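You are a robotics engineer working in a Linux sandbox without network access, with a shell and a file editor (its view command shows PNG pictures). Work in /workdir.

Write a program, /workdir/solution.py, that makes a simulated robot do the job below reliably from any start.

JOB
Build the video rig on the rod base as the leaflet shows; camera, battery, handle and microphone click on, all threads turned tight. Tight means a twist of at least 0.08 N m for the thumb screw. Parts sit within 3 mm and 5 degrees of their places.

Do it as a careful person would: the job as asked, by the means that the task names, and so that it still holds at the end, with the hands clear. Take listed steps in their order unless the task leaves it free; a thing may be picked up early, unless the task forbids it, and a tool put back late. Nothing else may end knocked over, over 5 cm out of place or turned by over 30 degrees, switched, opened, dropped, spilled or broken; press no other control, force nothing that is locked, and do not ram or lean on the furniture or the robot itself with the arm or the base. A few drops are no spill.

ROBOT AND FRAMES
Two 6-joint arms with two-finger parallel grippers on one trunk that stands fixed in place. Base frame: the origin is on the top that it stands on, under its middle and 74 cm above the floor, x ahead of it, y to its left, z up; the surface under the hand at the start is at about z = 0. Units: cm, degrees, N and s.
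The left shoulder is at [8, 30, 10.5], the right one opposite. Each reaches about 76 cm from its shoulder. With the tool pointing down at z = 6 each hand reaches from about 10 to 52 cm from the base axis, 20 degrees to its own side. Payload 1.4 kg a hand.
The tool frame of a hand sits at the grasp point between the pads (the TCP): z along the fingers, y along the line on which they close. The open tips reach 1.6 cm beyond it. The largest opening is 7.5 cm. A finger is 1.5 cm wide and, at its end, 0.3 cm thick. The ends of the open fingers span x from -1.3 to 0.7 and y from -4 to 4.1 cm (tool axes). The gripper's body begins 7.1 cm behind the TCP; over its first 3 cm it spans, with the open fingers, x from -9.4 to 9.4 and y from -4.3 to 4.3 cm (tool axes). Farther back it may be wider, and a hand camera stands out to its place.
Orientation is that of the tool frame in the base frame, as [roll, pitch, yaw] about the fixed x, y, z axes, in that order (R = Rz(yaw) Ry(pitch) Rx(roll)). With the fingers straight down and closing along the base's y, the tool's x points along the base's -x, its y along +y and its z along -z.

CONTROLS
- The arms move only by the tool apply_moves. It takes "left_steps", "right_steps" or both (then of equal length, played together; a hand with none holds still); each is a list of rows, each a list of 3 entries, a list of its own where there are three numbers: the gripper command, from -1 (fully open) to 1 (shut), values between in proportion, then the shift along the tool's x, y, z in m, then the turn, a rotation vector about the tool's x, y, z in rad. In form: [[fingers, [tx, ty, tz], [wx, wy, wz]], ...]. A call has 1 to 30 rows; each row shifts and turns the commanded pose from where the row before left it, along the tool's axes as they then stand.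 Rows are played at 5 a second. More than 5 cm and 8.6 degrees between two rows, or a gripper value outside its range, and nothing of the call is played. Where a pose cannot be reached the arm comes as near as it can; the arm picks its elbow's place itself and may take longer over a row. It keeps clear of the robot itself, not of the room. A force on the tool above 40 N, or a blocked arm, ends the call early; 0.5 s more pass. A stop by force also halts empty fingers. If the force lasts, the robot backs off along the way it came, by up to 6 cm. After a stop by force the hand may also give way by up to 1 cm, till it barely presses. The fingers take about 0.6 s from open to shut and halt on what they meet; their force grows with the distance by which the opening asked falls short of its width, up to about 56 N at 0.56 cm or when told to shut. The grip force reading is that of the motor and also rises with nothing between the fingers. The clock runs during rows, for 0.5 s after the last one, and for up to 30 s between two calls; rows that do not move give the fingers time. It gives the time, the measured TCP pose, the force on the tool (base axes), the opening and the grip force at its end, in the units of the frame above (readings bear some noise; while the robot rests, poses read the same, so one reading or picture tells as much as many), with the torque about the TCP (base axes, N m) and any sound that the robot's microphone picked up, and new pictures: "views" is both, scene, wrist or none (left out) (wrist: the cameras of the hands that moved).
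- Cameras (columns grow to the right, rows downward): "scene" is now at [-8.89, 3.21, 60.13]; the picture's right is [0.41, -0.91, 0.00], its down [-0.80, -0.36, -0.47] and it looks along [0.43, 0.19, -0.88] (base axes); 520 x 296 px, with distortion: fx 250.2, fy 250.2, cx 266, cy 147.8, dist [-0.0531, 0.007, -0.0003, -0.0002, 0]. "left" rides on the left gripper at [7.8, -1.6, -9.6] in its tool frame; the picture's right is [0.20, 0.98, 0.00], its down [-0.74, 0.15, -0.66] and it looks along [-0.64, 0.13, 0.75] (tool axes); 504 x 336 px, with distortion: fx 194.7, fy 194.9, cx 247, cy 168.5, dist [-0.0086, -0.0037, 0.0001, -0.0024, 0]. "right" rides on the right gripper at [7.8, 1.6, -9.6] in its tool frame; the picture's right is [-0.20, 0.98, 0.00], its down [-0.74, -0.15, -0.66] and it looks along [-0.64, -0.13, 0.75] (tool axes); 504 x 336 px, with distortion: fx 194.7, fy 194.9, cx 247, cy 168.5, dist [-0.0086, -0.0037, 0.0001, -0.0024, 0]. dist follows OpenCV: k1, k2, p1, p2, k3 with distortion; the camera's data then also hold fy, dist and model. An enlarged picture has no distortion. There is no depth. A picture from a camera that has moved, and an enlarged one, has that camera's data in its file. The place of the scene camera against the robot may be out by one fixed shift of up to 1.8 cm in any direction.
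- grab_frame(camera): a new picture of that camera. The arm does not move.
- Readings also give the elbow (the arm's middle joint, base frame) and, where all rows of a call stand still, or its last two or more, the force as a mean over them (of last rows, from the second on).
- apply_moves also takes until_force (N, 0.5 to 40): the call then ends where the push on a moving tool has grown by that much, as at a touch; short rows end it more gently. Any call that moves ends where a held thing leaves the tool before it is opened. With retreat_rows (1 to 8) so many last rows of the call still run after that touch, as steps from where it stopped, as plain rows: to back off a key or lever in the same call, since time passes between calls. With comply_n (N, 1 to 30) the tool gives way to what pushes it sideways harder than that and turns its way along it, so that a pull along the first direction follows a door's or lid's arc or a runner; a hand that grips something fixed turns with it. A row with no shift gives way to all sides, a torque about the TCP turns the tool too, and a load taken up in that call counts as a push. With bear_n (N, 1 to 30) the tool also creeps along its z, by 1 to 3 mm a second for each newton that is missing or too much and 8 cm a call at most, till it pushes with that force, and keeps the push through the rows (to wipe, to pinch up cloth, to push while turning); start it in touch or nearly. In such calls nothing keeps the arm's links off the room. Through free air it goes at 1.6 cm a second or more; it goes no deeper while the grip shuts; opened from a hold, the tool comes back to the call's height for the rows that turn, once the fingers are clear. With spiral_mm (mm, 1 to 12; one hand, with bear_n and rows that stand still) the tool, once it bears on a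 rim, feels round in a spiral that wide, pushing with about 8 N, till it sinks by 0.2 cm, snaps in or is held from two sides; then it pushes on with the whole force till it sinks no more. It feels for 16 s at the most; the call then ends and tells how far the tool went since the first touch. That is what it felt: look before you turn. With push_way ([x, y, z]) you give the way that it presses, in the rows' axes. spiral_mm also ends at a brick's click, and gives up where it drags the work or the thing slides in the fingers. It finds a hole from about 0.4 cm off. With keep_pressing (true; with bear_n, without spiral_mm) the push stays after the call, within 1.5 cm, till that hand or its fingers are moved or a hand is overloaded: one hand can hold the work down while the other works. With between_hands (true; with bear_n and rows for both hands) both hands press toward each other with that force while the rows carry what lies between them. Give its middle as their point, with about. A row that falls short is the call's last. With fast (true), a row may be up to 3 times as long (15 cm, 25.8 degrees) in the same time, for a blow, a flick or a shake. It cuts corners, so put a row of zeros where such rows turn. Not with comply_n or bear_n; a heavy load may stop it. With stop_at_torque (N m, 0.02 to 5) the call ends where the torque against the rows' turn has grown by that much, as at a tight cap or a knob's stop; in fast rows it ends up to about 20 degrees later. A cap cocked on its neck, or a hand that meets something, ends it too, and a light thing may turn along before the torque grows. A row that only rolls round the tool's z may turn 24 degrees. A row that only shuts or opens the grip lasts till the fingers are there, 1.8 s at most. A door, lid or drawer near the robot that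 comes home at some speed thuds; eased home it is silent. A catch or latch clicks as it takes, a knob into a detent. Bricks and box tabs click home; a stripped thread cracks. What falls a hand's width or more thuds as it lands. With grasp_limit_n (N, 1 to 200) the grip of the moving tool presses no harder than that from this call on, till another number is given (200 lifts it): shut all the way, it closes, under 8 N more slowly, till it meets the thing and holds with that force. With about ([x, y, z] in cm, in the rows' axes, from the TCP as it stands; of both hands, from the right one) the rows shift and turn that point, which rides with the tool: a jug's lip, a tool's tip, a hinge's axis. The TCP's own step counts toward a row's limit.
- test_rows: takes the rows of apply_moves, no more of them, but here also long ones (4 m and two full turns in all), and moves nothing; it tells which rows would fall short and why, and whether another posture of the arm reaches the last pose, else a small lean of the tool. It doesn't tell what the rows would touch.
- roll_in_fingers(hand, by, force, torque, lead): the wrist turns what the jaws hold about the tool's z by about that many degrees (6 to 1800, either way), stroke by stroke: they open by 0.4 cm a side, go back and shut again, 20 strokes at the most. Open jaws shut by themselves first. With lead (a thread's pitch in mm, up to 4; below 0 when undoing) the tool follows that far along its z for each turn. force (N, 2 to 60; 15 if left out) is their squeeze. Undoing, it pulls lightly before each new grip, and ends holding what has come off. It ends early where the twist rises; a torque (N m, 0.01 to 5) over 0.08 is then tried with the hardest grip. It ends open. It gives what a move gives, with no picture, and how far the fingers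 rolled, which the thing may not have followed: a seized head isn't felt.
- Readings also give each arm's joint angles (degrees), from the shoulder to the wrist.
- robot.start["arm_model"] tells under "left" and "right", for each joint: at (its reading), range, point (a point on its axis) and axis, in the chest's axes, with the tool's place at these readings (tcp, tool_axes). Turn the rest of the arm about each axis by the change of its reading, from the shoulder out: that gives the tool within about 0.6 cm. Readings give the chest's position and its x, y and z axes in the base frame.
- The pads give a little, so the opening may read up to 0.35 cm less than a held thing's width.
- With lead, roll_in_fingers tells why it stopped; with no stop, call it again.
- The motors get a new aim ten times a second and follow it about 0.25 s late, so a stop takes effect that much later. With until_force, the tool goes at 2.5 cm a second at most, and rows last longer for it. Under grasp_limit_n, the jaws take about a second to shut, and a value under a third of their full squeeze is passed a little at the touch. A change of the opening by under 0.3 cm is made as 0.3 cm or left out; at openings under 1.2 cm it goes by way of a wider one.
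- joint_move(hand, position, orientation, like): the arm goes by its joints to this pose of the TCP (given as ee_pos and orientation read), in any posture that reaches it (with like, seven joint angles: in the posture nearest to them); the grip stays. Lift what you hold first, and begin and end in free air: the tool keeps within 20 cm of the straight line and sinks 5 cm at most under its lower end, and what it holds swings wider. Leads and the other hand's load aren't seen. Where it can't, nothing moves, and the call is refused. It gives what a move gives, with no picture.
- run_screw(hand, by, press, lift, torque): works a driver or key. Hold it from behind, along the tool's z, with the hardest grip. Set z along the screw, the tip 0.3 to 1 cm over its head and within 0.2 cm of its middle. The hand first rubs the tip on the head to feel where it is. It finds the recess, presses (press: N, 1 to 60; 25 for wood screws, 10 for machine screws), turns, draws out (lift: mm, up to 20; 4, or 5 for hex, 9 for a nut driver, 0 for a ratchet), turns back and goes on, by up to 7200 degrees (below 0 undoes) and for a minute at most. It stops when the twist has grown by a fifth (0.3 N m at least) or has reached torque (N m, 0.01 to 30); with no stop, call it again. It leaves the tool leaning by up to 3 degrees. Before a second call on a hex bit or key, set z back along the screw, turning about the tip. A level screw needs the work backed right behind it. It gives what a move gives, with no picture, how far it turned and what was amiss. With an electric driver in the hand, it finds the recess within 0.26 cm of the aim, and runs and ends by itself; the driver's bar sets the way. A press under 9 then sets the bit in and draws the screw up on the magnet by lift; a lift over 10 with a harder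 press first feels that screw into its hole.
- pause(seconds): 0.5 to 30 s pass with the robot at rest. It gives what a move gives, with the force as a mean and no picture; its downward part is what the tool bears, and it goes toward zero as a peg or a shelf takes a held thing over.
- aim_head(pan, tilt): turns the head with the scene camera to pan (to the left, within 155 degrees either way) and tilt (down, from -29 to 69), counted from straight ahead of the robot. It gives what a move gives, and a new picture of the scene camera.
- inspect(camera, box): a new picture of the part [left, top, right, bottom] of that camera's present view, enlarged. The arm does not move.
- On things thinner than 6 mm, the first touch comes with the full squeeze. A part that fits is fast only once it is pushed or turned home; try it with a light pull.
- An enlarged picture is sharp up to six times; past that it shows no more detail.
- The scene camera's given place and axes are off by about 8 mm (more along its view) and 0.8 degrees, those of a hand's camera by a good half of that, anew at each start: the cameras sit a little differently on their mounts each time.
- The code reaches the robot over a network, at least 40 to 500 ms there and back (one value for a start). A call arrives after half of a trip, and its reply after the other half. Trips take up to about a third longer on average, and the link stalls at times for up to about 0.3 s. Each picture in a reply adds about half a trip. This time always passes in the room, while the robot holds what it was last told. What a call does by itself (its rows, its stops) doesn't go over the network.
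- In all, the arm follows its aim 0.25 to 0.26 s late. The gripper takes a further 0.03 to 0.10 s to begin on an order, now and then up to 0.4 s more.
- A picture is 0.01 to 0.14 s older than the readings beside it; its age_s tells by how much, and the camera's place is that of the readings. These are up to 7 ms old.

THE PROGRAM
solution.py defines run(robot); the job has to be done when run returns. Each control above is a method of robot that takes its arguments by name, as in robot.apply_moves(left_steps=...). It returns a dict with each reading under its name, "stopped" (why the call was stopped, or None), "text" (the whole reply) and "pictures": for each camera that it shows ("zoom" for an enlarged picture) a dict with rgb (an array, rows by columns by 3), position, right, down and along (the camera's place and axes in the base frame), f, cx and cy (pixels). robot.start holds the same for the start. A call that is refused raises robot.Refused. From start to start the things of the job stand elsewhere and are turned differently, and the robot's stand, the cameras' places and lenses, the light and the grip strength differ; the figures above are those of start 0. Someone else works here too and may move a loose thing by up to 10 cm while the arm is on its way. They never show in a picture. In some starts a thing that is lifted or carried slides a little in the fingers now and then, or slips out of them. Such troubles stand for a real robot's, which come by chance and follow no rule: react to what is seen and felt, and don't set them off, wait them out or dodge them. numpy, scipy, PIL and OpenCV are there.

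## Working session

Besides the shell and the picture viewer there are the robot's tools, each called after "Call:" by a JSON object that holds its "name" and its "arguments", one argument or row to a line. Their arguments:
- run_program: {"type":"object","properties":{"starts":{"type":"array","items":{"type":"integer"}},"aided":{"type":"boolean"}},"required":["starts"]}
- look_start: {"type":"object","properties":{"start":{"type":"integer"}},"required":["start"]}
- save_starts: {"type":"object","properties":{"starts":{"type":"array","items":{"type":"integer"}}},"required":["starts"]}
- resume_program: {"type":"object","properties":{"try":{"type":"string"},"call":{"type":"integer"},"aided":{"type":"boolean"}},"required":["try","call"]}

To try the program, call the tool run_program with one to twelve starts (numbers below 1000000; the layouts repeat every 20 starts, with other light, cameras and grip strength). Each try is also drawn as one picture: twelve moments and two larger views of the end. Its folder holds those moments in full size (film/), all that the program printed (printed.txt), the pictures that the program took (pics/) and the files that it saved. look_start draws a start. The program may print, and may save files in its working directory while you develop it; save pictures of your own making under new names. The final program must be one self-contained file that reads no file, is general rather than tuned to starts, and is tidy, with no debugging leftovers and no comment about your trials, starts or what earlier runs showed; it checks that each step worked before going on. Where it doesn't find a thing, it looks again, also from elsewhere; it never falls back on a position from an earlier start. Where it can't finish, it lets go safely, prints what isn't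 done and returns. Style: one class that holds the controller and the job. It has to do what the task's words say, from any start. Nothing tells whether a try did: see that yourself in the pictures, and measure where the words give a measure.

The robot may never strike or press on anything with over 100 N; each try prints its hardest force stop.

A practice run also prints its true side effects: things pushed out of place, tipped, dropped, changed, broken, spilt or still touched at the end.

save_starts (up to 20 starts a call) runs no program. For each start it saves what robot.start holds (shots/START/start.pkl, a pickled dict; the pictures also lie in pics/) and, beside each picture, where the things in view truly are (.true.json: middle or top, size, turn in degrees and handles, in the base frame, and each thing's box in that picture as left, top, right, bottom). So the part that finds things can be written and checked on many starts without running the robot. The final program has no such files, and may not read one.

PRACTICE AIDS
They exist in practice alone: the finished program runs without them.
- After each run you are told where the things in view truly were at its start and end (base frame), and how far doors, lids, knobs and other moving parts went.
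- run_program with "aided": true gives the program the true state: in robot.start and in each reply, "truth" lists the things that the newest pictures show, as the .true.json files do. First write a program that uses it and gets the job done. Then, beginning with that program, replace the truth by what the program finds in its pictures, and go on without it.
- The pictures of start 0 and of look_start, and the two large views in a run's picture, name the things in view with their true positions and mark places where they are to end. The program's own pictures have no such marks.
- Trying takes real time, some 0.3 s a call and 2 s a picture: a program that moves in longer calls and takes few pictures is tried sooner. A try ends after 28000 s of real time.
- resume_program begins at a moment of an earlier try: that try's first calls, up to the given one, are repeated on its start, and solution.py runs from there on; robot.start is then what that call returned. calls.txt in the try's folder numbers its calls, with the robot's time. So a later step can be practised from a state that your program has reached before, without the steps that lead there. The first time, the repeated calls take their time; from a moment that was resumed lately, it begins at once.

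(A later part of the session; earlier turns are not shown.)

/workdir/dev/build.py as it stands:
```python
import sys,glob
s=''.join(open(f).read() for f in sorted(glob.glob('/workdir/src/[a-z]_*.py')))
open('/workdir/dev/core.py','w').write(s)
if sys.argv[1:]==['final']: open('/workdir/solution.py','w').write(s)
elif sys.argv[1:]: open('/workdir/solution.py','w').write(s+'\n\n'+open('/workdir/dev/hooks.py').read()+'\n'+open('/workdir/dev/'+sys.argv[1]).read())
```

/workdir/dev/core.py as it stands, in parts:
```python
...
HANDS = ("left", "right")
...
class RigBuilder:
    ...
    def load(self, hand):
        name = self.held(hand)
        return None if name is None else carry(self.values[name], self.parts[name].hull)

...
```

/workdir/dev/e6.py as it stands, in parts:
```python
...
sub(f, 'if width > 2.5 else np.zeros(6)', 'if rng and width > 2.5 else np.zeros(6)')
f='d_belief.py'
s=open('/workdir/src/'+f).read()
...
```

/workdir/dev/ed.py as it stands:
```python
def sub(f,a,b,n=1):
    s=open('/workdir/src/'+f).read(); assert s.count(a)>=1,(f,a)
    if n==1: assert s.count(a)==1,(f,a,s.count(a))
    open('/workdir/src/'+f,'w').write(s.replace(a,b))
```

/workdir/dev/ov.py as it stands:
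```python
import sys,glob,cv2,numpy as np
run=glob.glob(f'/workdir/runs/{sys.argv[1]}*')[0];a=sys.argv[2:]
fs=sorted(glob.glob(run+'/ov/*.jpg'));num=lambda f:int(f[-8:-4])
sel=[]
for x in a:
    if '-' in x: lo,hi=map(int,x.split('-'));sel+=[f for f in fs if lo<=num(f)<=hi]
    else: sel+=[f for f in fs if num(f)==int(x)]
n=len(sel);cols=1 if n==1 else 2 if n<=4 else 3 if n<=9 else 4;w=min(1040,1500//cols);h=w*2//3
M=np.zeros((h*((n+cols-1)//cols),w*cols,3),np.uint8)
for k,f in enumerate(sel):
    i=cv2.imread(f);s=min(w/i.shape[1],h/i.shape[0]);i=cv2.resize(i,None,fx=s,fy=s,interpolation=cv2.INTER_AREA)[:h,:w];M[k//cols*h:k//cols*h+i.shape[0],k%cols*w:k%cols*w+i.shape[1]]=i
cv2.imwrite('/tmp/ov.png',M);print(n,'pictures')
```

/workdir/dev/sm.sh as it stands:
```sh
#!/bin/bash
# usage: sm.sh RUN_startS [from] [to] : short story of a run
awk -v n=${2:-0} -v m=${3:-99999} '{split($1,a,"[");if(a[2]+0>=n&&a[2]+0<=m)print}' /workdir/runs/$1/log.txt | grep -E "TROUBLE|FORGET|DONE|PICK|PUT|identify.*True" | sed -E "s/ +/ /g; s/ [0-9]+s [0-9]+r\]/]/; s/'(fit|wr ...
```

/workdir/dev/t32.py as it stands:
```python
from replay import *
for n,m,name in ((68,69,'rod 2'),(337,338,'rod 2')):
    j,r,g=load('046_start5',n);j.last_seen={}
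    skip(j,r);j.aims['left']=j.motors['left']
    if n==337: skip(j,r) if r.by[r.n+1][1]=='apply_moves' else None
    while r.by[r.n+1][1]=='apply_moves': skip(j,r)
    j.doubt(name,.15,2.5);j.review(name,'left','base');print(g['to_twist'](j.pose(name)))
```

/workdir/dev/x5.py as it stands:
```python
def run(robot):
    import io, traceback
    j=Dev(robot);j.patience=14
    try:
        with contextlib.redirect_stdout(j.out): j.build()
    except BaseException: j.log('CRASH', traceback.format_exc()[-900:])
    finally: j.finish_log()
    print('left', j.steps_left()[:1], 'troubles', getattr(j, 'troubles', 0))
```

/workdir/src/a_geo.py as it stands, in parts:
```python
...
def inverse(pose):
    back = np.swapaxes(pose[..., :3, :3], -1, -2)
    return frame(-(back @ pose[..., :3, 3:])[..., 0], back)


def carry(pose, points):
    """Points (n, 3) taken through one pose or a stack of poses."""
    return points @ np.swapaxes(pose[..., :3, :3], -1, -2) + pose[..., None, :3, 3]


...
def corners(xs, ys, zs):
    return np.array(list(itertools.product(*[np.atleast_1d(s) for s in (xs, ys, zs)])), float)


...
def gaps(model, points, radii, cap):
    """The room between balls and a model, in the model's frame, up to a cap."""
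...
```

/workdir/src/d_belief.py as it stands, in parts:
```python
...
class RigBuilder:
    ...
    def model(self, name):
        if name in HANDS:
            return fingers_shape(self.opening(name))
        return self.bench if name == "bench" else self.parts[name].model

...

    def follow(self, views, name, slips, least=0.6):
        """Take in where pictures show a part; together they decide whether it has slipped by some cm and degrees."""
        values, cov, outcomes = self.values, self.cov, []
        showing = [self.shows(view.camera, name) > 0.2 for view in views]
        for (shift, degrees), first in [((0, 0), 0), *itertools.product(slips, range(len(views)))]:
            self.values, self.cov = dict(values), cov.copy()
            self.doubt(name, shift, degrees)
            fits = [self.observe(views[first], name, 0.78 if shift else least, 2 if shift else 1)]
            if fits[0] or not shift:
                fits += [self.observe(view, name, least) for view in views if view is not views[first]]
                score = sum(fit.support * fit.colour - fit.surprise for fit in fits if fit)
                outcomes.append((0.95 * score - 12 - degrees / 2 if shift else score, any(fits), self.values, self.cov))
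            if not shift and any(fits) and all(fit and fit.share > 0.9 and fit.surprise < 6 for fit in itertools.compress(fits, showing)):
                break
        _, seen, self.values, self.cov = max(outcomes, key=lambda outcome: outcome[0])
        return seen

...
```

View /tmp/ov.png

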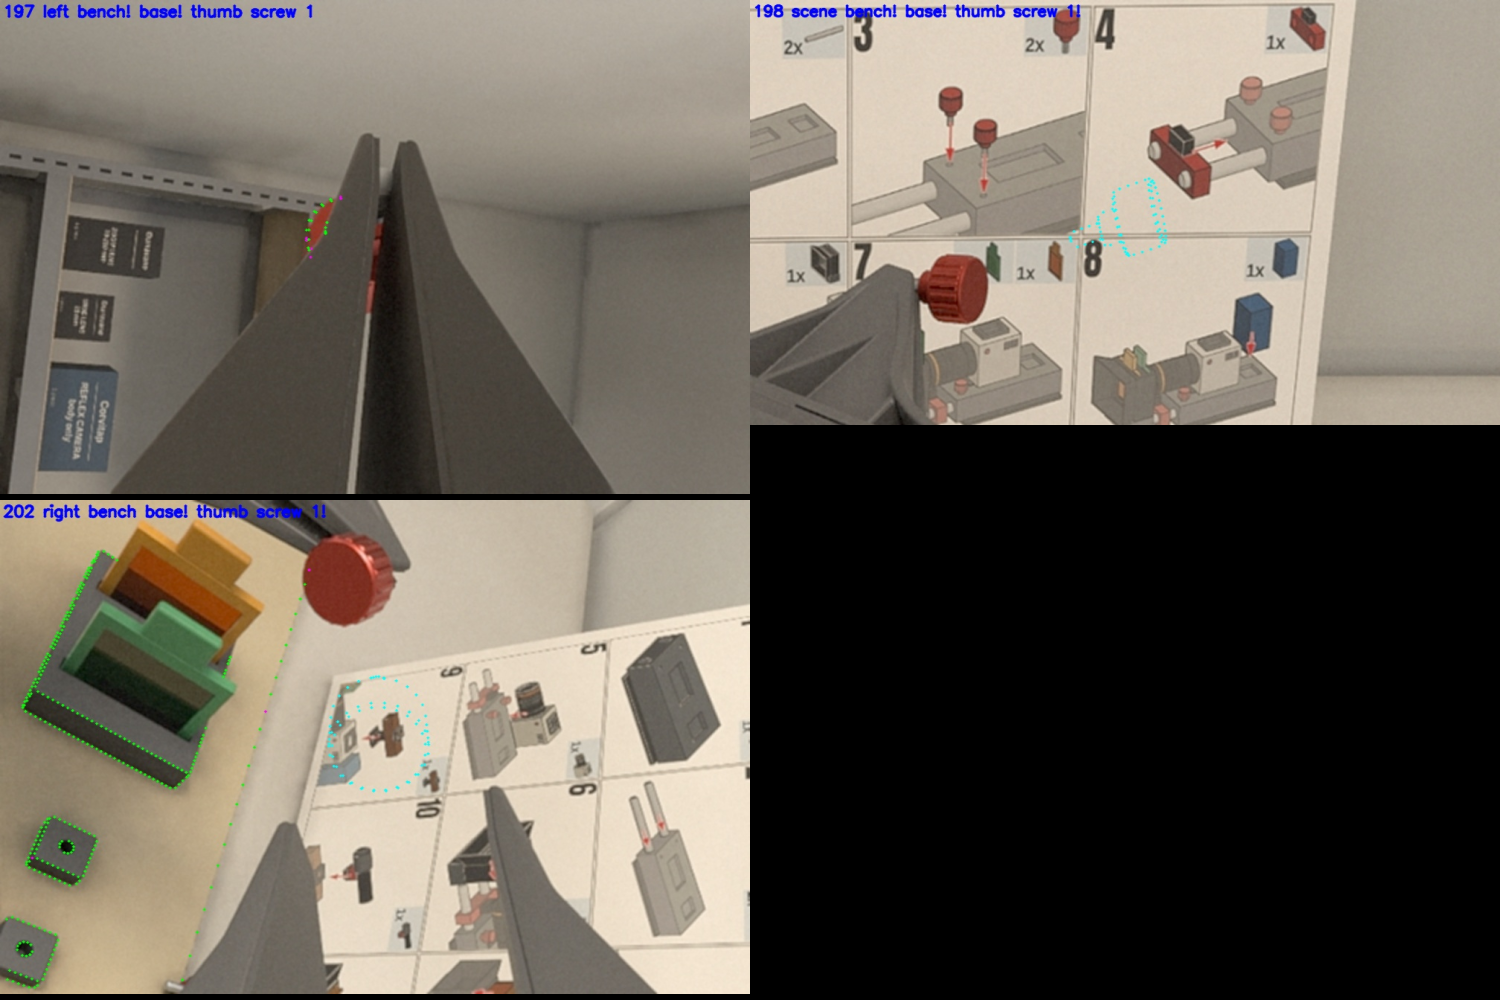

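```bash
cd /workdir/runs; for d in 045_* 046_*; do echo $d $(stat -c %y $d/solution.py | cut -c12-19) $(stat -c %y $d/log.txt | cut -c12-19) $(tail -1 $d/log.txt | cut -c1-40); done; df -h /workdir | tail -1; du -sh /workdir/runs; nproc
```

```text
045_start0 10:26:00 10:39:10 [262 693s 788r] END pics 107
045_start1 10:26:15 11:35:39 [1349 2920s 4163r] END pics 529
045_start2 10:26:00 11:09:35 [812 1934s 2614r] END pics 301
045_start3 10:26:23 11:45:10 [1395 3495s 4725r] END pics 531
045_start5 10:26:00 11:29:59 [1175 3195s 3838r] END pics 406
045_start6 10:25:59 10:45:03 [368 908s 1143r] END pics 135
045_start7 10:26:22 10:48:07 [361 1034s 1303r] END pics 138
045_start8 10:26:23 10:41:13 [267 787s 889r] END pics 108
046_start3 12:30:36 13:30:12 [1055 2964s 3574r] END pics 370
046_start5 12:30:36 12:54:55 [418 970s 1458r] END pics 199
/dev/vda        252G  5.9G   76G   8% /
4.3G	/workdir/runs
2
```

```bash
cd /workdir/dev; python3 - <<'E'
from ed import sub
sub('d_belief.py','''            if fits[0] or not shift:
''','''            if not shift or fits[0] and self.pinched(name):
''')
sub('d_belief.py','''    def follow(self, views''','''    def pinched(self, name):
        """Whether a part that a hand holds reaches in between the pads."""
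        pads = carry(inverse(self.values[name]), corners((-0.5, 0, 0.5), 0, (-0.4, 0.3, 0.9, 1.4)))
        return self.parents[name] not in HANDS or gaps(self.model(name), pads, np.zeros(len(pads)), 1).min() < 0.25

    def follow(self, views''')
E
python3 build.py x5.py; python3 t32.py 2>&1 | grep '^\[ '
```

```text
[ 2.84 17.49  2.98 -0.01  0.   -0.  ]
[ 3.03 11.07  2.99  0.01 -0.    0.  ]
```

Call:
{"name": "run_program", "arguments": {
  "starts": [0,1,2,4,5,6,7,8,9,10,11,12],
  "aided": true
}}

```text
start 0: the program ran to its end; ended at 3153 s after 1152 calls; force stops 0; side effects: none; picture: runs/047_start0/film.png
truly, at the start (base frame, cm): rig rod middle [22.4, 24.1, 1.5], turned 30.0 degrees; rig rod middle [43.2, 45.0, 1.5], turned 75.0 degrees; matte box hood middle [17.1, 50.2, 6.1], turned 13.0 degrees; orange filter slide middle [38.0, 27.8, 5.8], turned -90.0 degrees; green filter slide middle [38.0, 22.2, 5.8], turned -90.0 degrees; thumb screw middle [35.2, 31.6, 1.8], turned 60.0 degrees; thumb screw middle [45.5, 19.2, 1.7], turned 169.0 degrees; box camera middle [12.5, -15.3, 3.1], turned 138.0 degrees; block battery middle [36.7, -24.6, 2.8], turned -144.0 degrees; top handle middle [44.6, -15.3, 2.1], turned -174.0 degrees; rig microphone middle [36.7, -4.6, 2.0], turned 79.0 degrees; white lead middle [37.0, -33.0, 0.3]; green lead middle [37.0, -36.5, 0.3]; yellow lead middle [37.0, -40.0, 0.3]; white plug middle [54.0, -33.0, 0.6], turned -90.0 degrees; green plug middle [54.3, -36.4, 0.6], turned -90.0 degrees
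truly, at the end (base frame, cm): rig rod middle [28.0, 17.5, 2.9], turned 89.0 degrees; rig rod middle [22.0, 17.5, 2.9], turned -91.0 degrees; lens support middle [25.0, 18.4, 3.6], turned 90.0 degrees; matte box hood middle [25.1, 24.1, 6.8], turned -92.0 degrees; orange filter slide middle [25.1, 23.6, 9.3], turned -92.0 degrees; green filter slide middle [25.2, 21.9, 9.3], turned -92.0 degrees; thumb screw middle [22.0, 14.4, 5.2], turned -77.0 degrees; box camera middle [25.0, 11.7, 8.1], turned -90.0 degrees; block battery middle [25.0, 0.9, 8.0], turned -90.0 degrees; top handle middle [25.0, 7.8, 14.4], turned -89.0 degrees; rig microphone middle [25.0, 7.2, 19.1], turned -89.0 degrees; red plug middle [20.0, 65.0, 0.6], turned -90.0 degrees; blue plug middle [20.0, 61.0, 0.6], turned -90.0 degrees
left [] troubles 0

start 1: the program ran to its end; ended at 1374 s after 460 calls; force stops 0; side effects: none; picture: runs/047_start1/film.png
truly, at the start (base frame, cm): rig rod middle [28.8, 34.5, 1.5], turned 21.0 degrees; rig rod middle [48.0, 36.4, 1.5], turned -78.0 degrees; lens support middle [24.9, 24.2, 2.8], turned 157.0 degrees; matte box hood middle [29.3, 51.0, 6.1], turned 143.0 degrees; orange filter slide middle [43.0, 27.8, 5.8], turned -90.0 degrees; green filter slide middle [43.0, 22.2, 5.8], turned -90.0 degrees; thumb screw middle [50.2, -0.8, 1.8], turned -68.0 degrees; thumb screw middle [50.4, 21.0, 1.8], turned -175.0 degrees; box camera middle [22.2, -15.5, 3.6], turned 165.0 degrees; block battery middle [47.5, -20.7, 2.8], turned -71.0 degrees; top handle middle [37.0, -13.0, 3.8], turned -90.0 degrees; rig microphone middle [41.7, 2.2, 2.0], turned 0.0 degrees; white lead middle [42.0, -33.0, 0.3]; green lead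 middle [42.0, -36.5, 0.3]; yellow lead middle [42.0, -40.0, 0.3]; video rig work board middle [35.5, 13.5, 1.5], turned -90.0 degrees
truly, at the end (base frame, cm): rig rod middle [33.0, 17.5, 3.0], turned 90.0 degrees; rig rod middle [48.8, 36.5, 1.5], turned -78.0 degrees; lens support middle [45.8, 35.8, 3.7], turned 90.0 degrees; matte box hood middle [29.3, 51.0, 6.1], turned 143.0 degrees; orange filter slide middle [43.0, 27.8, 5.8], turned -90.0 degrees; green filter slide middle [43.0, 22.2, 5.8], turned -90.0 degrees; thumb screw middle [50.2, -0.8, 1.8], turned -68.0 degrees; thumb screw middle [50.4, 21.0, 1.8], turned -175.0 degrees; box camera middle [22.2, -15.5, 3.6], turned 165.0 degrees; block battery middle [46.1, -13.9, 2.8], turned -163.0 degrees; top handle middle [37.0, -13.0, 3.8], turned -90.0 degrees; rig microphone middle [41.7, 2.2, 2.0], turned 0.0 degrees
left ['near rod'] troubles 9

start 2: the program ran to its end; ended at 2475 s after 1030 calls; force stops 0; side effects: none; picture: runs/047_start2/film.png
truly, at the start (base frame, cm): rig rod middle [22.6, 32.5, 1.5], turned -17.0 degrees; rig rod middle [44.7, 42.6, 1.5], turned -47.0 degrees; lens support middle [22.4, 22.6, 2.8], turned -24.0 degrees; matte box hood middle [24.3, 51.6, 6.1], turned -47.0 degrees; orange filter slide middle [43.0, 27.8, 5.8], turned -90.0 degrees; green filter slide middle [43.0, 22.2, 5.8], turned -90.0 degrees; thumb screw middle [50.7, 4.2, 1.8], turned -70.0 degrees; thumb screw middle [36.9, 25.9, 1.8], turned -1.0 degrees; box camera middle [22.3, -21.2, 3.6], turned -54.0 degrees; block battery middle [52.1, -15.6, 2.6], turned 0.0 degrees; top handle middle [43.4, -19.0, 2.1], turned -39.0 degrees; rig microphone middle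 [49.0, -6.0, 2.2], turned 6.0 degrees; white lead middle [42.0, -33.0, 0.3]; green lead middle [42.0, -36.5, 0.3]; yellow lead middle [42.0, -40.0, 0.3]; video rig work board middle [35.5, 13.5, 1.5], turned -90.0 degrees
truly, at the end (base frame, cm): rig rod middle [27.0, 17.5, 2.9], turned 89.0 degrees; lens support middle [30.0, 18.4, 3.6], turned -90.0 degrees; matte box hood middle [30.1, 23.9, 6.8], turned -90.0 degrees; orange filter slide middle [30.2, 23.4, 9.3], turned -90.0 degrees; green filter slide middle [30.0, 21.7, 9.3], turned -90.0 degrees; thumb screw middle [27.0, 14.4, 5.2], turned -141.0 degrees; box camera middle [30.0, 11.7, 8.1], turned -90.0 degrees; block battery middle [30.0, 0.9, 8.0], turned -90.0 degrees; top handle middle [30.0, 7.8, 14.4], turned 90.0 degrees; rig microphone middle [30.0, 7.2, 19.1], turned -88.0 degrees
left [] troubles 1

start 4: the program ran to its end; ended at 2573 s after 1094 calls; force stops 0; side effects: none; picture: runs/047_start4/film.png
truly, at the start (base frame, cm): rig rod middle [30.8, 23.0, 1.5], turned -28.0 degrees; rig rod middle [45.2, 46.9, 1.5], turned -52.0 degrees; lens support middle [32.6, 50.3, 2.8], turned -83.0 degrees; matte box hood middle [29.8, 38.0, 6.1], turned 159.0 degrees; orange filter slide middle [43.0, 22.8, 5.8], turned -90.0 degrees; green filter slide middle [43.0, 17.2, 5.8], turned -90.0 degrees; thumb screw middle [41.5, -3.2, 1.8], turned -156.0 degrees; thumb screw middle [45.6, 27.6, 1.8], turned -127.0 degrees; box camera middle [22.2, -22.0, 3.6], turned 15.0 degrees; block battery middle [46.1, -29.0, 2.8], turned 169.0 degrees; top handle middle [46.7, -13.8, 2.1], turned 172.0 degrees; rig microphone middle [48.2, 4.2, 2.0], turned -97.0 degrees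; white lead middle [42.0, -38.0, 0.3]; green lead middle [42.0, -41.5, 0.3]; yellow lead middle [42.0, -45.0, 0.3]; white plug middle [25.0, -38.0, 0.6], turned -90.0 degrees
truly, at the end (base frame, cm): rig rod middle [27.0, 12.5, 2.9], turned -90.0 degrees; lens support middle [30.0, 13.5, 3.6], turned -90.0 degrees; matte box hood middle [30.1, 19.0, 6.8], turned -90.0 degrees; orange filter slide middle [30.1, 18.5, 9.3], turned -90.0 degrees; green filter slide middle [30.2, 16.7, 9.3], turned -90.0 degrees; thumb screw middle [27.0, 9.4, 5.2], turned -79.0 degrees; box camera middle [30.0, 6.7, 8.1], turned -90.0 degrees; block battery middle [30.0, -4.1, 8.0], turned -90.0 degrees; top handle middle [30.0, 2.8, 14.4], turned 90.0 degrees; rig microphone middle [30.0, 2.2, 19.1], turned -89.0 degrees
left [] troubles 1

start 5: the program ran to its end; ended at 3147 s after 1191 calls; force stops 0; side effects: none; picture: runs/047_start5/film.png
truly, at the start (base frame, cm): rig rod middle [22.6, 33.3, 1.5], turned -141.0 degrees; rig rod middle [46.4, 55.6, 1.5], turned -164.0 degrees; lens support middle [24.4, 23.4, 2.8], turned 89.0 degrees; matte box hood middle [22.9, 54.4, 6.1], turned 61.0 degrees; orange filter slide middle [43.0, 32.8, 5.8], turned -90.0 degrees; green filter slide middle [43.0, 27.2, 5.8], turned -90.0 degrees; thumb screw middle [48.0, 20.9, 1.8], turned -170.0 degrees; thumb screw middle [39.3, 8.7, 1.8], turned -90.0 degrees; box camera middle [12.7, -12.1, 2.8], turned 71.0 degrees; block battery middle [43.5, -16.0, 2.8], turned 179.0 degrees; top handle middle [37.0, -8.0, 3.8], turned -90.0 degrees; rig microphone middle [40.0, 15.9, 2.0], turned -108.0 degrees; white lead middle [42.0, -28.0, 0.3]; green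 lead middle [42.0, -31.5, 0.3]; yellow lead middle [42.0, -35.0, 0.3]; video rig work board middle [35.5, 18.5, 1.5], turned -90.0 degrees
truly, at the end (base frame, cm): rig rod middle [32.9, 22.5, 2.9], turned -90.0 degrees; rig rod middle [26.9, 22.4, 2.9], turned 90.0 degrees; lens support middle [29.9, 23.3, 3.6], turned 90.0 degrees; matte box hood middle [30.0, 28.9, 6.8], turned -90.0 degrees; orange filter slide middle [30.0, 28.4, 9.3], turned -90.0 degrees; green filter slide middle [30.0, 26.6, 9.3], turned -90.0 degrees; thumb screw middle [26.9, 19.3, 5.2], turned 176.0 degrees; box camera middle [29.9, 16.6, 8.1], turned -89.0 degrees; block battery middle [30.0, 5.8, 8.0], turned -89.0 degrees; top handle middle [30.0, 12.7, 14.4], turned -90.0 degrees; rig microphone middle [30.0, 12.1, 19.1], turned -89.0 degrees; red plug middle [25.0, 70.0, 0.6], turned -90.0 degrees; blue plug middle [25.0, 66.0, 0.6], turned -90.0 degrees
left [] troubles 4

start 6: the program ran to its end; ended at 2439 s after 1060 calls; force stops 0; side effects: none; picture: runs/047_start6/film.png
truly, at the start (base frame, cm): rig rod middle [23.3, 22.7, 1.5], turned 120.0 degrees; rig rod middle [47.6, 29.7, 1.5], turned -21.0 degrees; lens support middle [23.4, 9.5, 2.8], turned 28.0 degrees; matte box hood middle [22.0, 37.2, 6.1], turned -47.0 degrees; orange filter slide middle [43.0, 12.8, 5.8], turned -90.0 degrees; green filter slide middle [43.0, 7.2, 5.8], turned -90.0 degrees; thumb screw middle [40.0, 3.0, 1.8], turned -103.0 degrees; thumb screw middle [48.2, -22.5, 1.8], turned -135.0 degrees; box camera middle [22.3, -32.9, 3.6], turned -22.0 degrees; block battery middle [46.1, -32.4, 2.8], turned 167.0 degrees; top handle middle [37.2, -26.9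, 2.1], turned -119.0 degrees; rig microphone middle [43.4, -15.0, 2.0], turned 14.0 degrees; blue lead middle [42.0, 46.0, 0.3]; white lead middle [42.0, -48.0, 0.3]; red lead middle [42.0, 50.0, 0.3]; blue plug middle [25.0, 46.0, 0.6], turned -90.0 degrees
truly, at the end (base frame, cm): rig rod middle [27.1, 2.5, 2.9], turned 89.0 degrees; rig rod middle [33.1, 2.5, 2.9], turned -91.0 degrees; lens support middle [30.1, 3.5, 3.6], turned 89.0 degrees; matte box hood middle [30.2, 8.9, 6.8], turned -91.0 degrees; orange filter slide middle [30.2, 8.4, 9.3], turned -91.0 degrees; green filter slide middle [30.2, 6.6, 9.3], turned -91.0 degrees; thumb screw middle [27.0, -0.6, 5.2], turned -159.0 degrees; box camera middle [30.0, -3.3, 8.1], turned -90.0 degrees; block battery middle [30.0, -14.1, 8.0], turned -90.0 degrees; top handle middle [30.0, -7.2, 14.4], turned -90.0 degrees; rig microphone middle [30.0, -7.8, 19.1], turned -90.0 degrees
left [] troubles 0

start 7: the program ran to its end; ended at 863 s after 353 calls; force stops 0; side effects: rig rod0 is still touched; rig base is still touched; picture: runs/047_start7/film.png
truly, at the start (base frame, cm): rig rod middle [23.1, 26.0, 1.5], turned 24.0 degrees; rig rod middle [46.3, 15.4, 1.5], turned -62.0 degrees; lens support middle [28.1, 4.6, 2.8], turned -113.0 degrees; matte box hood middle [22.1, 12.5, 6.1], turned 101.0 degrees; orange filter slide middle [43.0, 2.8, 5.8], turned -90.0 degrees; green filter slide middle [43.0, -2.8, 5.8], turned -90.0 degrees; thumb screw middle [55.5, -1.6, 0.9], turned -178.0 degrees; thumb screw middle [50.1, -14.5, 1.8], turned -100.0 degrees; box camera middle [17.9, -43.2, 3.1], turned 144.0 degrees; block battery middle [44.8, -53.2, 2.8],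 turned -91.0 degrees; top handle middle [41.0, -41.9, 2.1], turned 38.0 degrees; rig microphone middle [45.3, -32.1, 2.3], turned -23.0 degrees; blue lead middle [42.0, 36.0, 0.3]; red lead middle [42.0, 40.0, 0.3]; rod base middle [30.0, -18.0, 2.8], turned -90.0 degrees; blue plug middle [25.0, 36.0, 0.6], turned -90.0 degrees
truly, at the end (base frame, cm): rig rod middle [33.8, 0.9, 3.6], turned -108.0 degrees; rig rod middle [38.3, -4.3, 3.7], turned -107.0 degrees; lens support middle [29.7, -39.1, 2.8], turned 180.0 degrees; matte box hood middle [22.1, 12.5, 6.1], turned 101.0 degrees; orange filter slide middle [43.0, 3.0, 5.8], turned -90.0 degrees; green filter slide middle [43.1, -3.1, 5.8], turned -90.0 degrees; box camera middle [17.8, -43.3, 3.1], turned 144.0 degrees; block battery middle [44.8, -53.3, 2.8], turned -90.0 degrees; top handle middle [41.0, -41.9, 2.1], turned 38.0 degrees; rig microphone middle [45.3, -32.2, 2.3], turned -23.0 degrees; video rig work board middle [35.5, -11.5, 1.5], turned -90.0 degrees; rod base middle [32.3, -13.5, 3.1], turned -108.0 degrees; video rig leaflet middle [65.5, -17.3, 13.3], turned -92.0 degrees; red lead middle [42.0, 40.0, 0.3]; red plug middle [25.0, 40.0, 0.6], turned -90.0 degrees
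left ['near rod'] troubles 10

start 8: the program ran to its end; ended at 4070 s after 1872 calls; force stops 0; side effects: none; picture: runs/047_start8/film.png
truly, at the start (base frame, cm): rig rod middle [22.1, 21.1, 1.5], turned 149.0 degrees; rig rod middle [44.3, 24.1, 1.5], turned 85.0 degrees; lens support middle [29.7, 9.9, 2.8], turned 105.0 degrees; matte box hood middle [22.4, 35.3, 6.1], turned 68.0 degrees; orange filter slide middle [43.0, 12.8, 5.8], turned -90.0 degrees; green filter slide middle [43.0, 7.2, 5.8], turned -90.0 degrees; thumb screw middle [38.7, -20.9, 1.8], turned -167.0 degrees; thumb screw middle [37.7, 2.1, 1.8], turned -153.0 degrees; box camera middle [22.8, -30.1, 3.6], turned -177.0 degrees; block battery middle [52.2, -26.8, 2.6], turned 0.0 degrees; top handle middle [37.0, -28.0, 3.8], turned -90.0 degrees; rig microphone middle [43.9, -10.4, 2.1], turned 1.0 degrees; blue lead middle [42.0, 46.0, 0.3]; white lead middle [42.0, -48.0, 0.3]; red lead middle [42.0, 50.0, 0.3]; blue plug middle [25.0, 46.0, 0.6], turned -90.0 degrees
truly, at the end (base frame, cm): rig rod middle [33.4, 2.3, 2.9], turned 88.0 degrees; rig rod middle [27.4, 2.4, 2.9], turned -92.0 degrees; lens support middle [30.5, 3.3, 3.6], turned 89.0 degrees; matte box hood middle [30.6, 8.8, 6.8], turned -92.0 degrees; orange filter slide middle [30.7, 8.3, 9.3], turned -92.0 degrees; green filter slide middle [30.7, 6.6, 9.3], turned -92.0 degrees; thumb screw middle [27.3, -0.7, 5.2], turned 11.0 degrees; box camera middle [30.2, -3.4, 8.1], turned -91.0 degrees; block battery middle [30.0, -14.2, 8.0], turned -91.0 degrees; top handle middle [30.2, -7.3, 14.4], turned -91.0 degrees; rig microphone middle [30.2, -7.9, 19.1], turned -89.0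 degrees
left [] troubles 10

start 9: the program ran to its end; ended at 2747 s after 1055 calls; force stops 1, the hardest at 40 N; side effects: none; picture: runs/047_start9/film.png
truly, at the start (base frame, cm): rig rod middle [26.7, 8.8, 1.5], turned -118.0 degrees; rig rod middle [47.9, 28.4, 1.5], turned -163.0 degrees; lens support middle [35.4, 29.0, 2.8], turned -128.0 degrees; matte box hood middle [22.9, 32.6, 6.1], turned 61.0 degrees; orange filter slide middle [43.0, 12.8, 5.8], turned -90.0 degrees; green filter slide middle [43.0, 7.2, 5.8], turned -90.0 degrees; thumb screw middle [49.8, -4.6, 1.8], turned 161.0 degrees; thumb screw middle [37.8, 18.3, 1.8], turned -76.0 degrees; box camera middle [20.6, -28.3, 3.6], turned -116.0 degrees; block battery middle [52.3, -27.4, 2.6], turned 0.0 degrees; top handle middle [38.1, -31.4, 2.1], turned -170.0 degrees; rig microphone middle [46.0, -19.1, 3.3], turned -90.0 degrees; blue lead middle [42.0, 46.0, 0.3]; white lead middle [42.0, -48.0, 0.3]; red lead middle [42.0, 50.0, 0.3]; blue plug middle [25.0, 46.0, 0.6], turned -90.0 degrees
truly, at the end (base frame, cm): rig rod middle [27.0, 2.5, 2.9], turned -90.0 degrees; rig rod middle [33.0, 2.5, 2.9], turned 89.0 degrees; lens support middle [30.0, 3.4, 3.6], turned -90.0 degrees; matte box hood middle [30.1, 8.9, 6.8], turned -91.0 degrees; orange filter slide middle [30.1, 8.4, 9.3], turned -91.0 degrees; green filter slide middle [30.0, 6.6, 9.3], turned -91.0 degrees; thumb screw middle [27.0, -0.7, 5.2], turned 147.0 degrees; box camera middle [30.0, -3.3, 8.1], turned -90.0 degrees; block battery middle [30.0, -14.1, 8.0], turned -90.0 degrees; top handle middle [30.0, -7.2, 14.4], turned -90.0 degrees; rig microphone middle [30.0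, -7.8, 19.1], turned -90.0 degrees
left [] troubles 4

start 10: the program ran to its end; ended at 905 s after 339 calls; force stops 0; side effects: none; picture: runs/047_start10/film.png
truly, at the start (base frame, cm): rig rod middle [33.6, 20.0, 2.3], turned -90.0 degrees; rig rod middle [46.3, 22.7, 1.5], turned -174.0 degrees; lens support middle [24.0, 27.9, 2.8], turned -103.0 degrees; matte box hood middle [22.9, 17.8, 6.1], turned 82.0 degrees; orange filter slide middle [43.0, 2.8, 5.8], turned -90.0 degrees; green filter slide middle [43.0, -2.8, 5.8], turned -90.0 degrees; thumb screw middle [49.4, 0.9, 1.8], turned -162.0 degrees; thumb screw middle [49.7, -14.5, 1.8], turned -163.0 degrees; box camera middle [20.8, -40.5, 3.6], turned 42.0 degrees; block battery middle [44.2, -41.5, 2.8], turned -178.0 degrees; top handle middle [42.7, -51.4, 2.1], turned -138.0 degrees; rig microphone middle [50.7, -33.0, 1.7], turned -87.0 degrees; blue lead middle [42.0, 36.0, 0.3]; red lead middle [42.0, 40.0, 0.3]; rod base middle [30.0, -18.0, 2.8], turned -90.0 degrees; blue plug middle [25.0, 36.0, 0.6], turned -90.0 degrees
truly, at the end (base frame, cm): rig rod middle [33.6, 20.0, 2.3], turned -90.0 degrees; rig rod middle [33.0, -7.5, 3.0], turned 90.0 degrees; lens support middle [24.0, 27.9, 2.8], turned -103.0 degrees; matte box hood middle [22.9, 17.8, 6.1], turned 82.0 degrees; orange filter slide middle [43.0, 2.8, 5.8], turned -90.0 degrees; green filter slide middle [43.0, -2.8, 5.8], turned -90.0 degrees; thumb screw middle [49.4, 0.9, 1.8], turned -162.0 degrees; thumb screw middle [49.7, -14.5, 1.8], turned -163.0 degrees; box camera middle [20.8, -40.5, 3.6], turned 42.0 degrees; block battery middle [37.8, -37.2, 2.8], turned -179.0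 degrees; top handle middle [42.7, -51.4, 2.1], turned -138.0 degrees; rig microphone middle [50.7, -33.0, 1.7], turned -87.0 degrees
left ['near rod'] troubles 9

start 11: the program ran to its end; ended at 2911 s after 1275 calls; force stops 0; side effects: none; picture: runs/047_start11/film.png
truly, at the start (base frame, cm): rig rod middle [33.6, 30.0, 2.3], turned -90.0 degrees; rig rod middle [42.5, 24.5, 1.5], turned -84.0 degrees; lens support middle [26.6, 33.1, 2.8], turned -145.0 degrees; matte box hood middle [23.5, 11.6, 6.1], turned 54.0 degrees; orange filter slide middle [43.0, 12.8, 5.8], turned -90.0 degrees; green filter slide middle [43.0, 7.2, 5.8], turned -90.0 degrees; thumb screw middle [39.2, -6.0, 1.8], turned -168.0 degrees; thumb screw middle [40.9, -3.3, 1.8], turned -163.0 degrees; box camera middle [26.4, -42.9, 3.6], turned 6.0 degrees; block battery middle [45.8, -33.2, 2.8], turned -124.0 degrees; top handle middle [37.2, -37.3, 2.1], turned -90.0 degrees; rig microphone middle [51.6, 0.0, 1.7], turned -77.0 degrees; blue lead middle [42.0, 46.0, 0.3]; white lead middle [42.0, -48.0, 0.3]; red lead middle [42.0, 50.0, 0.3]; blue plug middle [25.0, 46.0, 0.6], turned -90.0 degrees
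truly, at the end (base frame, cm): rig rod middle [33.1, 2.5, 2.9], turned -91.0 degrees; rig rod middle [27.1, 2.5, 2.9], turned 89.0 degrees; lens support middle [30.1, 3.5, 3.6], turned -91.0 degrees; matte box hood middle [30.2, 8.9, 6.8], turned -91.0 degrees; orange filter slide middle [30.2, 8.4, 9.3], turned -91.0 degrees; green filter slide middle [30.2, 6.6, 9.3], turned -91.0 degrees; thumb screw middle [27.1, -0.6, 5.2], turned -124.0 degrees; box camera middle [30.0, -3.4, 8.1], turned -90.0 degrees; block battery middle [30.0, -14.2, 8.0], turned -90.0 degrees; top handle middle [30.0, -7.3, 14.4], turned 90.0 degrees; rig microphone middle [30.1, -7.8, 19.1], turned -90.0 degrees
left [] troubles 2

start 12: the program ran to its end; ended at 1092 s after 442 calls; force stops 1, the hardest at 41 N; side effects: none; picture: runs/047_start12/film.png
truly, at the start (base frame, cm): rig rod middle [21.5, 34.7, 1.5], turned -161.0 degrees; rig rod middle [41.1, 36.9, 1.5], turned 96.0 degrees; lens support middle [20.9, 48.3, 2.8], turned 108.0 degrees; matte box hood middle [24.6, 20.9, 6.1], turned -10.0 degrees; orange filter slide middle [43.0, 22.8, 5.8], turned -90.0 degrees; green filter slide middle [43.0, 17.2, 5.8], turned -90.0 degrees; thumb screw middle [39.5, -8.4, 1.8], turned -128.0 degrees; thumb screw middle [42.3, -1.0, 1.8], turned -88.0 degrees; box camera middle [17.6, -25.1, 3.3], turned 76.0 degrees; block battery middle [52.1, -18.5, 2.6], turned 0.0 degrees; top handle middle [36.4, -21.2, 2.1], turned 136.0 degrees; rig microphone middle [48.0, -5.6, 2.3], turned -105.0 degrees; white lead middle [42.0, -38.0, 0.3]; green lead middle [42.0, -41.5, 0.3]; yellow lead middle [42.0, -45.0, 0.3]; white plug middle [25.0,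 -38.0, 0.6], turned -90.0 degrees
truly, at the end (base frame, cm): rig rod middle [46.0, 39.8, 1.6], turned -85.0 degrees; rig rod middle [34.8, 12.6, 3.0], turned 86.0 degrees; lens support middle [21.1, 48.3, 2.8], turned 108.0 degrees; matte box hood middle [46.5, -29.5, 6.1], turned -120.0 degrees; orange filter slide middle [43.2, 22.8, 5.8], turned -90.0 degrees; green filter slide middle [43.2, 17.5, 5.8], turned -90.0 degrees; thumb screw middle [39.7, -8.4, 1.8], turned -128.0 degrees; thumb screw middle [42.5, -1.0, 1.8], turned -88.0 degrees; box camera middle [17.6, -25.1, 3.2], turned 75.0 degrees; block battery middle [52.4, -18.5, 2.6], turned 0.0 degrees; top handle middle [36.5, -21.2, 2.1], turned 136.0 degrees; rig microphone middle [48.2, -5.5, 2.3], turned -105.0 degrees
left ['near rod'] troubles 8
```

```bash
cd /workdir/dev
for s in 1 10; do echo == $s; ./sm.sh 047_start$s 22; done
```

```text
== 1
[22] identify scr 2 [20.88 -7.84 1.02 -0.18 1.57 0.18]
[61] identify rod 2 [25.46 22.61 0.75 -0. -0. 0.08]
[66] FORGET rod 2
[71] identify rod 2 [-11.2 21.92 0.83 0. -0. -1.42]
[71] PICK rod 1 left w 1.5
[84] PUT rod 1 left far rod
[107] DONE far rod rod 1 error 0.17 [([33.0, 17.5, 3.0], 90.0, 1), ([48.0, 36.4, 1.5], -78.0, 0), ([30.0, 7.0, 2.8], -90.0, 0)]
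[112] FORGET rod 2
[117] identify rod 2 [ 24.32 -40.64 0.5 -0.07 0.05 -1.6 ]
[117] PICK lens support left w 1.8
[130] PUT lens support left None
[146] PICK battery right w 5.2
[163] PUT battery right None
[179] TROUBLE no way to bring the near rod to its place ['fetch']
[190] FORGET rod 2
[196] identify rod 2 [-11.2 -34.68 0.78 0.22 0.23 1.69]
[196] PICK rod 2 left w 1.5
[203] TROUBLE the rod 2 is not where it was ['pick', 'pick', 'seize']
[222] FORGET rod 2
[229] identify rod 2 [ 10.33 -41.46 0.74 -0.04 0.16 -2.58]
[253] FORGET rod 2
[253] TROUBLE the near rod was not found ['fetch']
[262] identify rod 2 [ -9.62 -31.56 1.61 0.26 0.22 1.43]
[262] PICK rod 2 left w 1.5
[269] TROUBLE the rod 2 is not where it was ['pick', 'pick', 'seize']
[297] FORGET rod 2
[304] identify rod 2 [ 10.37 -40.03 0.82 -0.03 -0.01 0.55]
[327] FORGET rod 2
[327] TROUBLE the near rod was not found ['fetch']
[337] identify rod 2 [ -8.51 -35.74 1.58 -0.22 0.2 -1.43]
[337] PICK rod 2 left w 1.5
[344] TROUBLE the rod 2 is not where it was ['pick', 'pick', 'seize']
[372] FORGET rod 2
[380] identify rod 2 [ 9.77 -39.28 0.97 0.08 0.02 0.55]
[380] PICK rod 2 right w 1.5
[384] TROUBLE the rod 2 is not where it was ['pick', 'pick', 'seize']
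[411] FORGET rod 2
[419] identify rod 2 [ 8.52 -49.65 0.77 0.03 -0.28 -2.97]
[419] PICK rod 2 right w 1.5
[422] TROUBLE the rod 2 is not where it was ['pick', 'pick', 'seize']
[447] FORGET rod 2
[455] identify rod 2 [-10.03 -38.97 0.83 -0.12 0.11 -1.39]
[455] PICK rod 2 right w 1.5
[458] TROUBLE the rod 2 is not where it was ['pick', 'pick', 'seize']
== 10
[22] identify scr 1 [19.75 3.5 1.74 0.99 1.35 -1.05]
[23] identify scr 2 [19.4 18.9 1.76 0.99 1.34 -0.98]
[71] identify rod 2 [ 27.14 -17.53 0.93 -0.2 0. -0.07]
[76] FORGET rod 2
[83] identify rod 2 [ 10.44 -45.36 0.69 -0.02 -0.26 3.06]
[83] PICK rod 1 left w 1.5
[100] PUT rod 1 left far rod
[125] DONE far rod rod 1 error 0.19 [([33.6, 20.0, 2.3], -90.0, 0), ([33.0, -7.5, 3.0], 90.0, 15), ([30.0, -18.0, 2.8], -90.0, 0)]
[132] FORGET rod 2
[139] identify rod 2 [ 17.96 -23.87 1.58 0. -0. -1.14]
[139] PICK rod 2 right w 1.5
[143] TROUBLE the rod 2 is not where it was ['pick', 'pick', 'seize']
[156] FORGET rod 2
[159] FORGET battery
[160] identify battery [ 10.55 -17.68 2.87 -1. -1.49 1.56]
[167] identify rod 2 [ 5.31 -39.26 0.76 -0. 0. 2.93]
[177] FORGET rod 2
[177] TROUBLE the near rod was not found ['fetch']
[188] identify rod 2 [ -6.82 -47.45 0.69 -0.13 -0.31 2.36]
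[198] FORGET rod 2
[198] TROUBLE the near rod was not found ['fetch']
[207] identify rod 2 [ -7.23 -48.44 0.67 -0.12 -0.29 2.37]
[217] FORGET rod 2
[217] TROUBLE the near rod was not found ['fetch']
[227] identify rod 2 [ -4.37 -47.16 0.76 -0.04 0.02 -0.73]
[237] FORGET rod 2
[237] TROUBLE the near rod was not found ['fetch']
[246] identify rod 2 [ -5.05 -45.55 0.82 0.1 0.28 2.42]
[256] FORGET rod 2
[256] TROUBLE the near rod was not found ['fetch']
[270] identify rod 2 [ 26.18 -16.95 0.81 -0.02 0.16 -3.04]
[277] PICK microphone right w 1.96
[281] TROUBLE the microphone is not where it was ['set_aside', 'pick', 'pick', 'seize']
[292] FORGET rod 2
[299] identify rod 2 [ 7.07 -42.49 0.73 -0.11 -0.57 2.86]
[299] PICK rod 2 right w 1.5
[303] TROUBLE the rod 2 is not where it was ['pick', 'pick', 'seize']
[315] FORGET rod 2
[331] identify rod 2 [ 27.08 -16.04 1.03 -0. 0.03 -3.13]
[334] PICK microphone right w 1.96
[337] TROUBLE the microphone is not where it was ['set_aside', 'pick', 'pick', 'seize']
```

```bash
cd /workdir/dev; for s in 7 12; do echo == $s; ./sm.sh 047_start$s 22; done
```

```text
== 7
[54] FORGET rod 1
[55] identify rod 1 [-6.86 44.03 1.49 0.01 -0. -1.17]
[55] PICK lens support right w 1.8
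[72] PUT lens support right None
[88] PICK rod 2 left w 1.5
[103] PUT rod 2 left far rod
[169] DONE far rod rod 2 error 0.17 [([23.1, 26.0, 1.5], 24.0, 0), ([33.0, -7.5, 3.0], -90.0, 1), ([30.0, -18.0, 2.8], -90.0, 0)]
[176] FORGET rod 1
[177] identify rod 1 [-6.92 44.01 1.51 -0. -0. 1.98]
[177] PICK rod 1 left w 1.5
[190] PUT rod 1 left near rod
[240] TROUBLE out of the left arm's reach ['put', 'put', 'finish', 'deepen', 'advance', 'advance', 'line']
[245] TROUBLE out of the left arm's reach ['adjust', 'finish', 'deepen', 'advance', 'advance', 'line']
[250] TROUBLE IN RECOVER out of the left arm's reach
[257] PUT rod 1 left None
[258] TROUBLE row 1 steps farther than a row can; nothing moved ['put', 'put', 'present', 'travel', 'glide', 'drive', 'play', 'play', 'call', 'call', 
[263] PUT rod 1 left None
[264] TROUBLE IN RECOVER a move was stopped: stopped in row 24 (left hand): the held thing left the tool; 
[265] FORGET rod 1
[277] identify rod 1 [ 5.24 19.64 1.67 -0.13 0.02 -0.4 ]
[277] PICK rod 1 left w 1.5
[295] TROUBLE no way to move the rod 1 ['bring']
[300] TROUBLE IN RECOVER no way to move the rod 1
[307] TROUBLE no way to move the rod 1 ['set_aside', 'bring']
[312] TROUBLE IN RECOVER no way to move the rod 1
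[312] TROUBLE no way to move the rod 1 ['stand_down', 'set_aside', 'bring']
[317] TROUBLE no way to move the rod 1 ['stand_down', 'set_aside', 'bring']
[322] TROUBLE IN RECOVER no way to move the rod 1
[327] TROUBLE no way to move the rod 1 ['stand_down', 'set_aside', 'bring']
[332] TROUBLE IN RECOVER no way to move the rod 1
[337] TROUBLE no way to move the rod 1 ['stand_down', 'set_aside', 'bring']
[342] TROUBLE IN RECOVER no way to move the rod 1
[347] TROUBLE no way to move the rod 1 ['stand_down', 'set_aside', 'bring']
[352] TROUBLE IN RECOVER no way to move the rod 1
== 12
[56] FORGET hood
[57] identify hood [ 4.08 25.97 0.85 -0.01 -0. 1.38]
[57] PICK hood right w 6.34
[73] PUT hood right None
[90] PICK rod 2 left w 1.5
[106] PUT rod 2 left far rod
[128] DONE far rod rod 2 error 0.16 [([21.5, 34.7, 1.5], -161.0, 0), ([33.0, 12.5, 3.0], 90.0, 1), ([30.0, 2.0, 2.8], -90.0, 0)]
[133] PICK rod 1 left w 1.5
[146] PUT rod 1 left near rod
[248] TROUBLE the rod 1 did not go in ['put', 'put', 'enter']
[255] PUT rod 1 left None
[261] PUT rod 1 left near rod
[320] TROUBLE a move was stopped: stopped in row 10 (left hand): the force on the tool passed its limit at 41 N (the readings are from after the stop)
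[325] PUT rod 1 left None
[330] PUT rod 1 left None
[334] PUT rod 1 left None
[350] TROUBLE IN RECOVER the rod 1 did not stay where it was put
[360] PICK rod 1 left w 1.5
[364] TROUBLE the rod 1 is not where it was ['pick', 'pick', 'seize']
[374] PICK rod 1 left w 1.5
[378] TROUBLE the rod 1 is not where it was ['pick', 'pick', 'seize']
[388] PICK rod 1 left w 1.5
[393] TROUBLE the rod 1 is not where it was ['pick', 'pick', 'seize']
[403] PICK rod 1 left w 1.5
[408] TROUBLE the rod 1 is not where it was ['pick', 'pick', 'seize']
[419] PICK rod 1 left w 1.5
[424] TROUBLE the rod 1 is not where it was ['pick', 'pick', 'seize']
[434] PICK rod 1 left w 1.5
[439] TROUBLE the rod 1 is not where it was ['pick', 'pick', 'seize']
```

```bash
cd /workdir; ls shots | tr '\n' ' '; ls shots/10 shots/10/pics; python3 - <<'E'
import json,glob,collections,numpy as np
by=collections.defaultdict(list)
for s in range(20):
    T={}
    for f in glob.glob(f'shots/{s}/pics/*.true.json'):
        d=json.load(open(f)); d=d if isinstance(d,list) else d.get('things',d)
        for t in d:
            if 'centre' in t: T[(t['name'],tuple(t['centre']))]=t
    b=[k[1] for k in T if k[0]=='green filter slide']
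    if not b: print(s,'no ref');continue
    o=np.array(b[0])-[13,15.2,0];o[2]=0
    print(s,o[:2].round(1),[(np.round(np.array(k[1])-o,1).tolist(),T[k]['yaw'],T[k]['tilt']) for k in T if k[0]=='rig rod'])
E
```

```text
0 1 10 11 12 13 14 15 16 17 18 19 2 3 4 5 6 7 8 9 shots/10:
pics
start.pkl

shots/10/pics:
000_left.json
000_left.png
000_left.true.json
000_right.json
000_right.png
000_right.true.json
000_scene.json
000_scene.png
000_scene.true.json
0 [25.  7.] [([-2.6, 17.1, 1.5], 30.0, 0), ([18.2, 38.0, 1.5], 75.0, 0)]
1 [30.  7.] [([-1.2, 27.5, 1.5], 21.0, 0), ([18.0, 29.4, 1.5], -78.0, 0)]
2 [30.  7.] [([-7.4, 25.5, 1.5], -17.0, 0), ([14.7, 35.6, 1.5], -47.0, 0)]
3 [30. -8.] [([-8.2, 28.7, 1.5], 101.0, 0), ([17.3, 35.5, 1.5], 5.0, 0)]
4 [30.  2.] [([0.8, 21.0, 1.5], -28.0, 0), ([15.2, 44.9, 1.5], -52.0, 0)]
5 [30. 12.] [([-7.4, 21.3, 1.5], -141.0, 0), ([16.4, 43.6, 1.5], -164.0, 0)]
6 [30. -8.] [([-6.7, 30.7, 1.5], 120.0, 0), ([17.6, 37.7, 1.5], -21.0, 0)]
7 [ 30. -18.] [([-6.9, 44.0, 1.5], 24.0, 0), ([16.3, 33.4, 1.5], -62.0, 0)]
8 [30. -8.] [([-7.9, 29.1, 1.5], 149.0, 0), ([14.3, 32.1, 1.5], 85.0, 0)]
9 [30. -8.] [([-3.3, 16.8, 1.5], -118.0, 0), ([17.9, 36.4, 1.5], -163.0, 0)]
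10 [ 30. -18.] [([3.6, 38.0, 2.3], -90.0, 0), ([16.3, 40.7, 1.5], -174.0, 0)]
11 [30. -8.] [([3.6, 38.0, 2.3], -90.0, 0), ([12.5, 32.5, 1.5], -84.0, 0)]
12 [30.  2.] [([-8.5, 32.7, 1.5], -161.0, 0), ([11.1, 34.9, 1.5], 96.0, 0)]
13 [30.  2.] [([3.6, 38.0, 2.3], -90.0, 0), ([14.3, 44.9, 1.5], 180.0, 0)]
14 [ 30. -28.] [([-6.5, 20.1, 1.5], 1.0, 0), ([14.3, 39.5, 1.5], -105.0, 0)]
15 [30. -3.] [([-4.2, 15.2, 1.5], 157.0, 0), ([13.8, 37.3, 1.5], -14.0, 0)]
16 [30.  7.] [([-2.7, 20.1, 1.5], -146.0, 0), ([12.6, 27.9, 1.6], 38.0, 21)]
17 [30. -3.] [([-1.4, 27.8, 1.6], -35.0, 64), ([14.7, 29.9, 1.5], -72.0, 0)]
18 [ 30. -18.] [([-2.8, 46.0, 1.5], -135.0, 0), ([10.3, 29.9, 1.5], 50.0, 0)]
19 [30.  2.] [([-1.6, 39.3, 1.5], -90.0, 0), ([16.4, 42.6, 1.5], -29.0, 0)]
```

```bash
cd /workdir/dev; grep -E "identify rod" ../runs/047_start1/log.txt | head -14 | cut -c1-120; echo; grep -E "identify rod" ../runs/047_start10/log.txt | head -12| cut -c1-120; python3 ov.py 047_start1 18-21 56-61
```

```text
[18 27s 366r] identify rod 1 [-1.2  27.6   1.55] True [-1.33 27.46  1.58  0.   -0.   -1.21]
[19 27s 382r] identify rod 2 [26.4  -2.4   0.75] False 
[20 27s 384r] identify rod 2 [26.8  -5.6   0.75] False 
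[57 202s 554r] identify rod 2 [-16.8   42.     0.75] False 
[60 207s 564r] identify rod 2 [18.   29.6   1.55] False 
[61 207s 568r] identify rod 2 [26.   22.8   0.75] True [25.46 22.61  0.75 -0.   -0.    0.08]
[67 219s 588r] identify rod 2 [26.4  -2.4   0.75] False 
[71 231s 612r] identify rod 2 [-10.4   22.     0.75] True [-11.2   21.92   0.83   0.    -0.    -1.42]
[113 317s 830r] identify rod 2 [26.4  -2.4   0.75] False 
[117 332s 847r] identify rod 2 [ 23.6  -41.6    0.75] True [ 24.32 -40.64   0.5   -0.07   0.05  -1.6 ]
[191 496s 1170r] identify rod 2 [26.8  -5.6   0.75] False 
[192 496s 1171r] identify rod 2 [26.4  -0.8   0.75] False 
[196 510s 1188r] identify rod 2 [-11.2  -34.4    0.75] True [-11.2  -34.68   0.78   0.22   0.23   1.69]
[225 608s 1274r] identify rod 2 [26.4  -2.4   0.75] False 

[18 27s 379r] identify rod 1 [16.8  40.8   1.55] True [16.14 40.67  1.56 -0.   -0.    1.67]
[19 27s 399r] identify rod 2 [ 26.   -15.2    0.75] False 
[20 27s 402r] identify rod 2 [26.8  -0.4   0.75] False 
[21 27s 406r] identify rod 2 [26.8  10.    0.75] False 
[55 198s 571r] identify rod 2 [-22.   -26.8    0.75] False 
[56 198s 575r] identify rod 2 [ 26.8  -26.4    0.75] False 
[62 225s 614r] identify rod 2 [26.8  -8.4   0.75] False 
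[63 225s 619r] identify rod 2 [ 27.2  -13.2    0.75] False 
[64 225s 625r] identify rod 2 [26.    5.6   0.75] False 
[65 225s 631r] identify rod 2 [26.4  10.8   0.75] False 
[71 253s 668r] identify rod 2 [ 27.2  -17.6    0.75] True [ 27.14 -17.53   0.93  -0.2    0.    -0.07]
[77 264s 691r] identify rod 2 [ 26.   -15.2    0.75] False 
6 pictures
```

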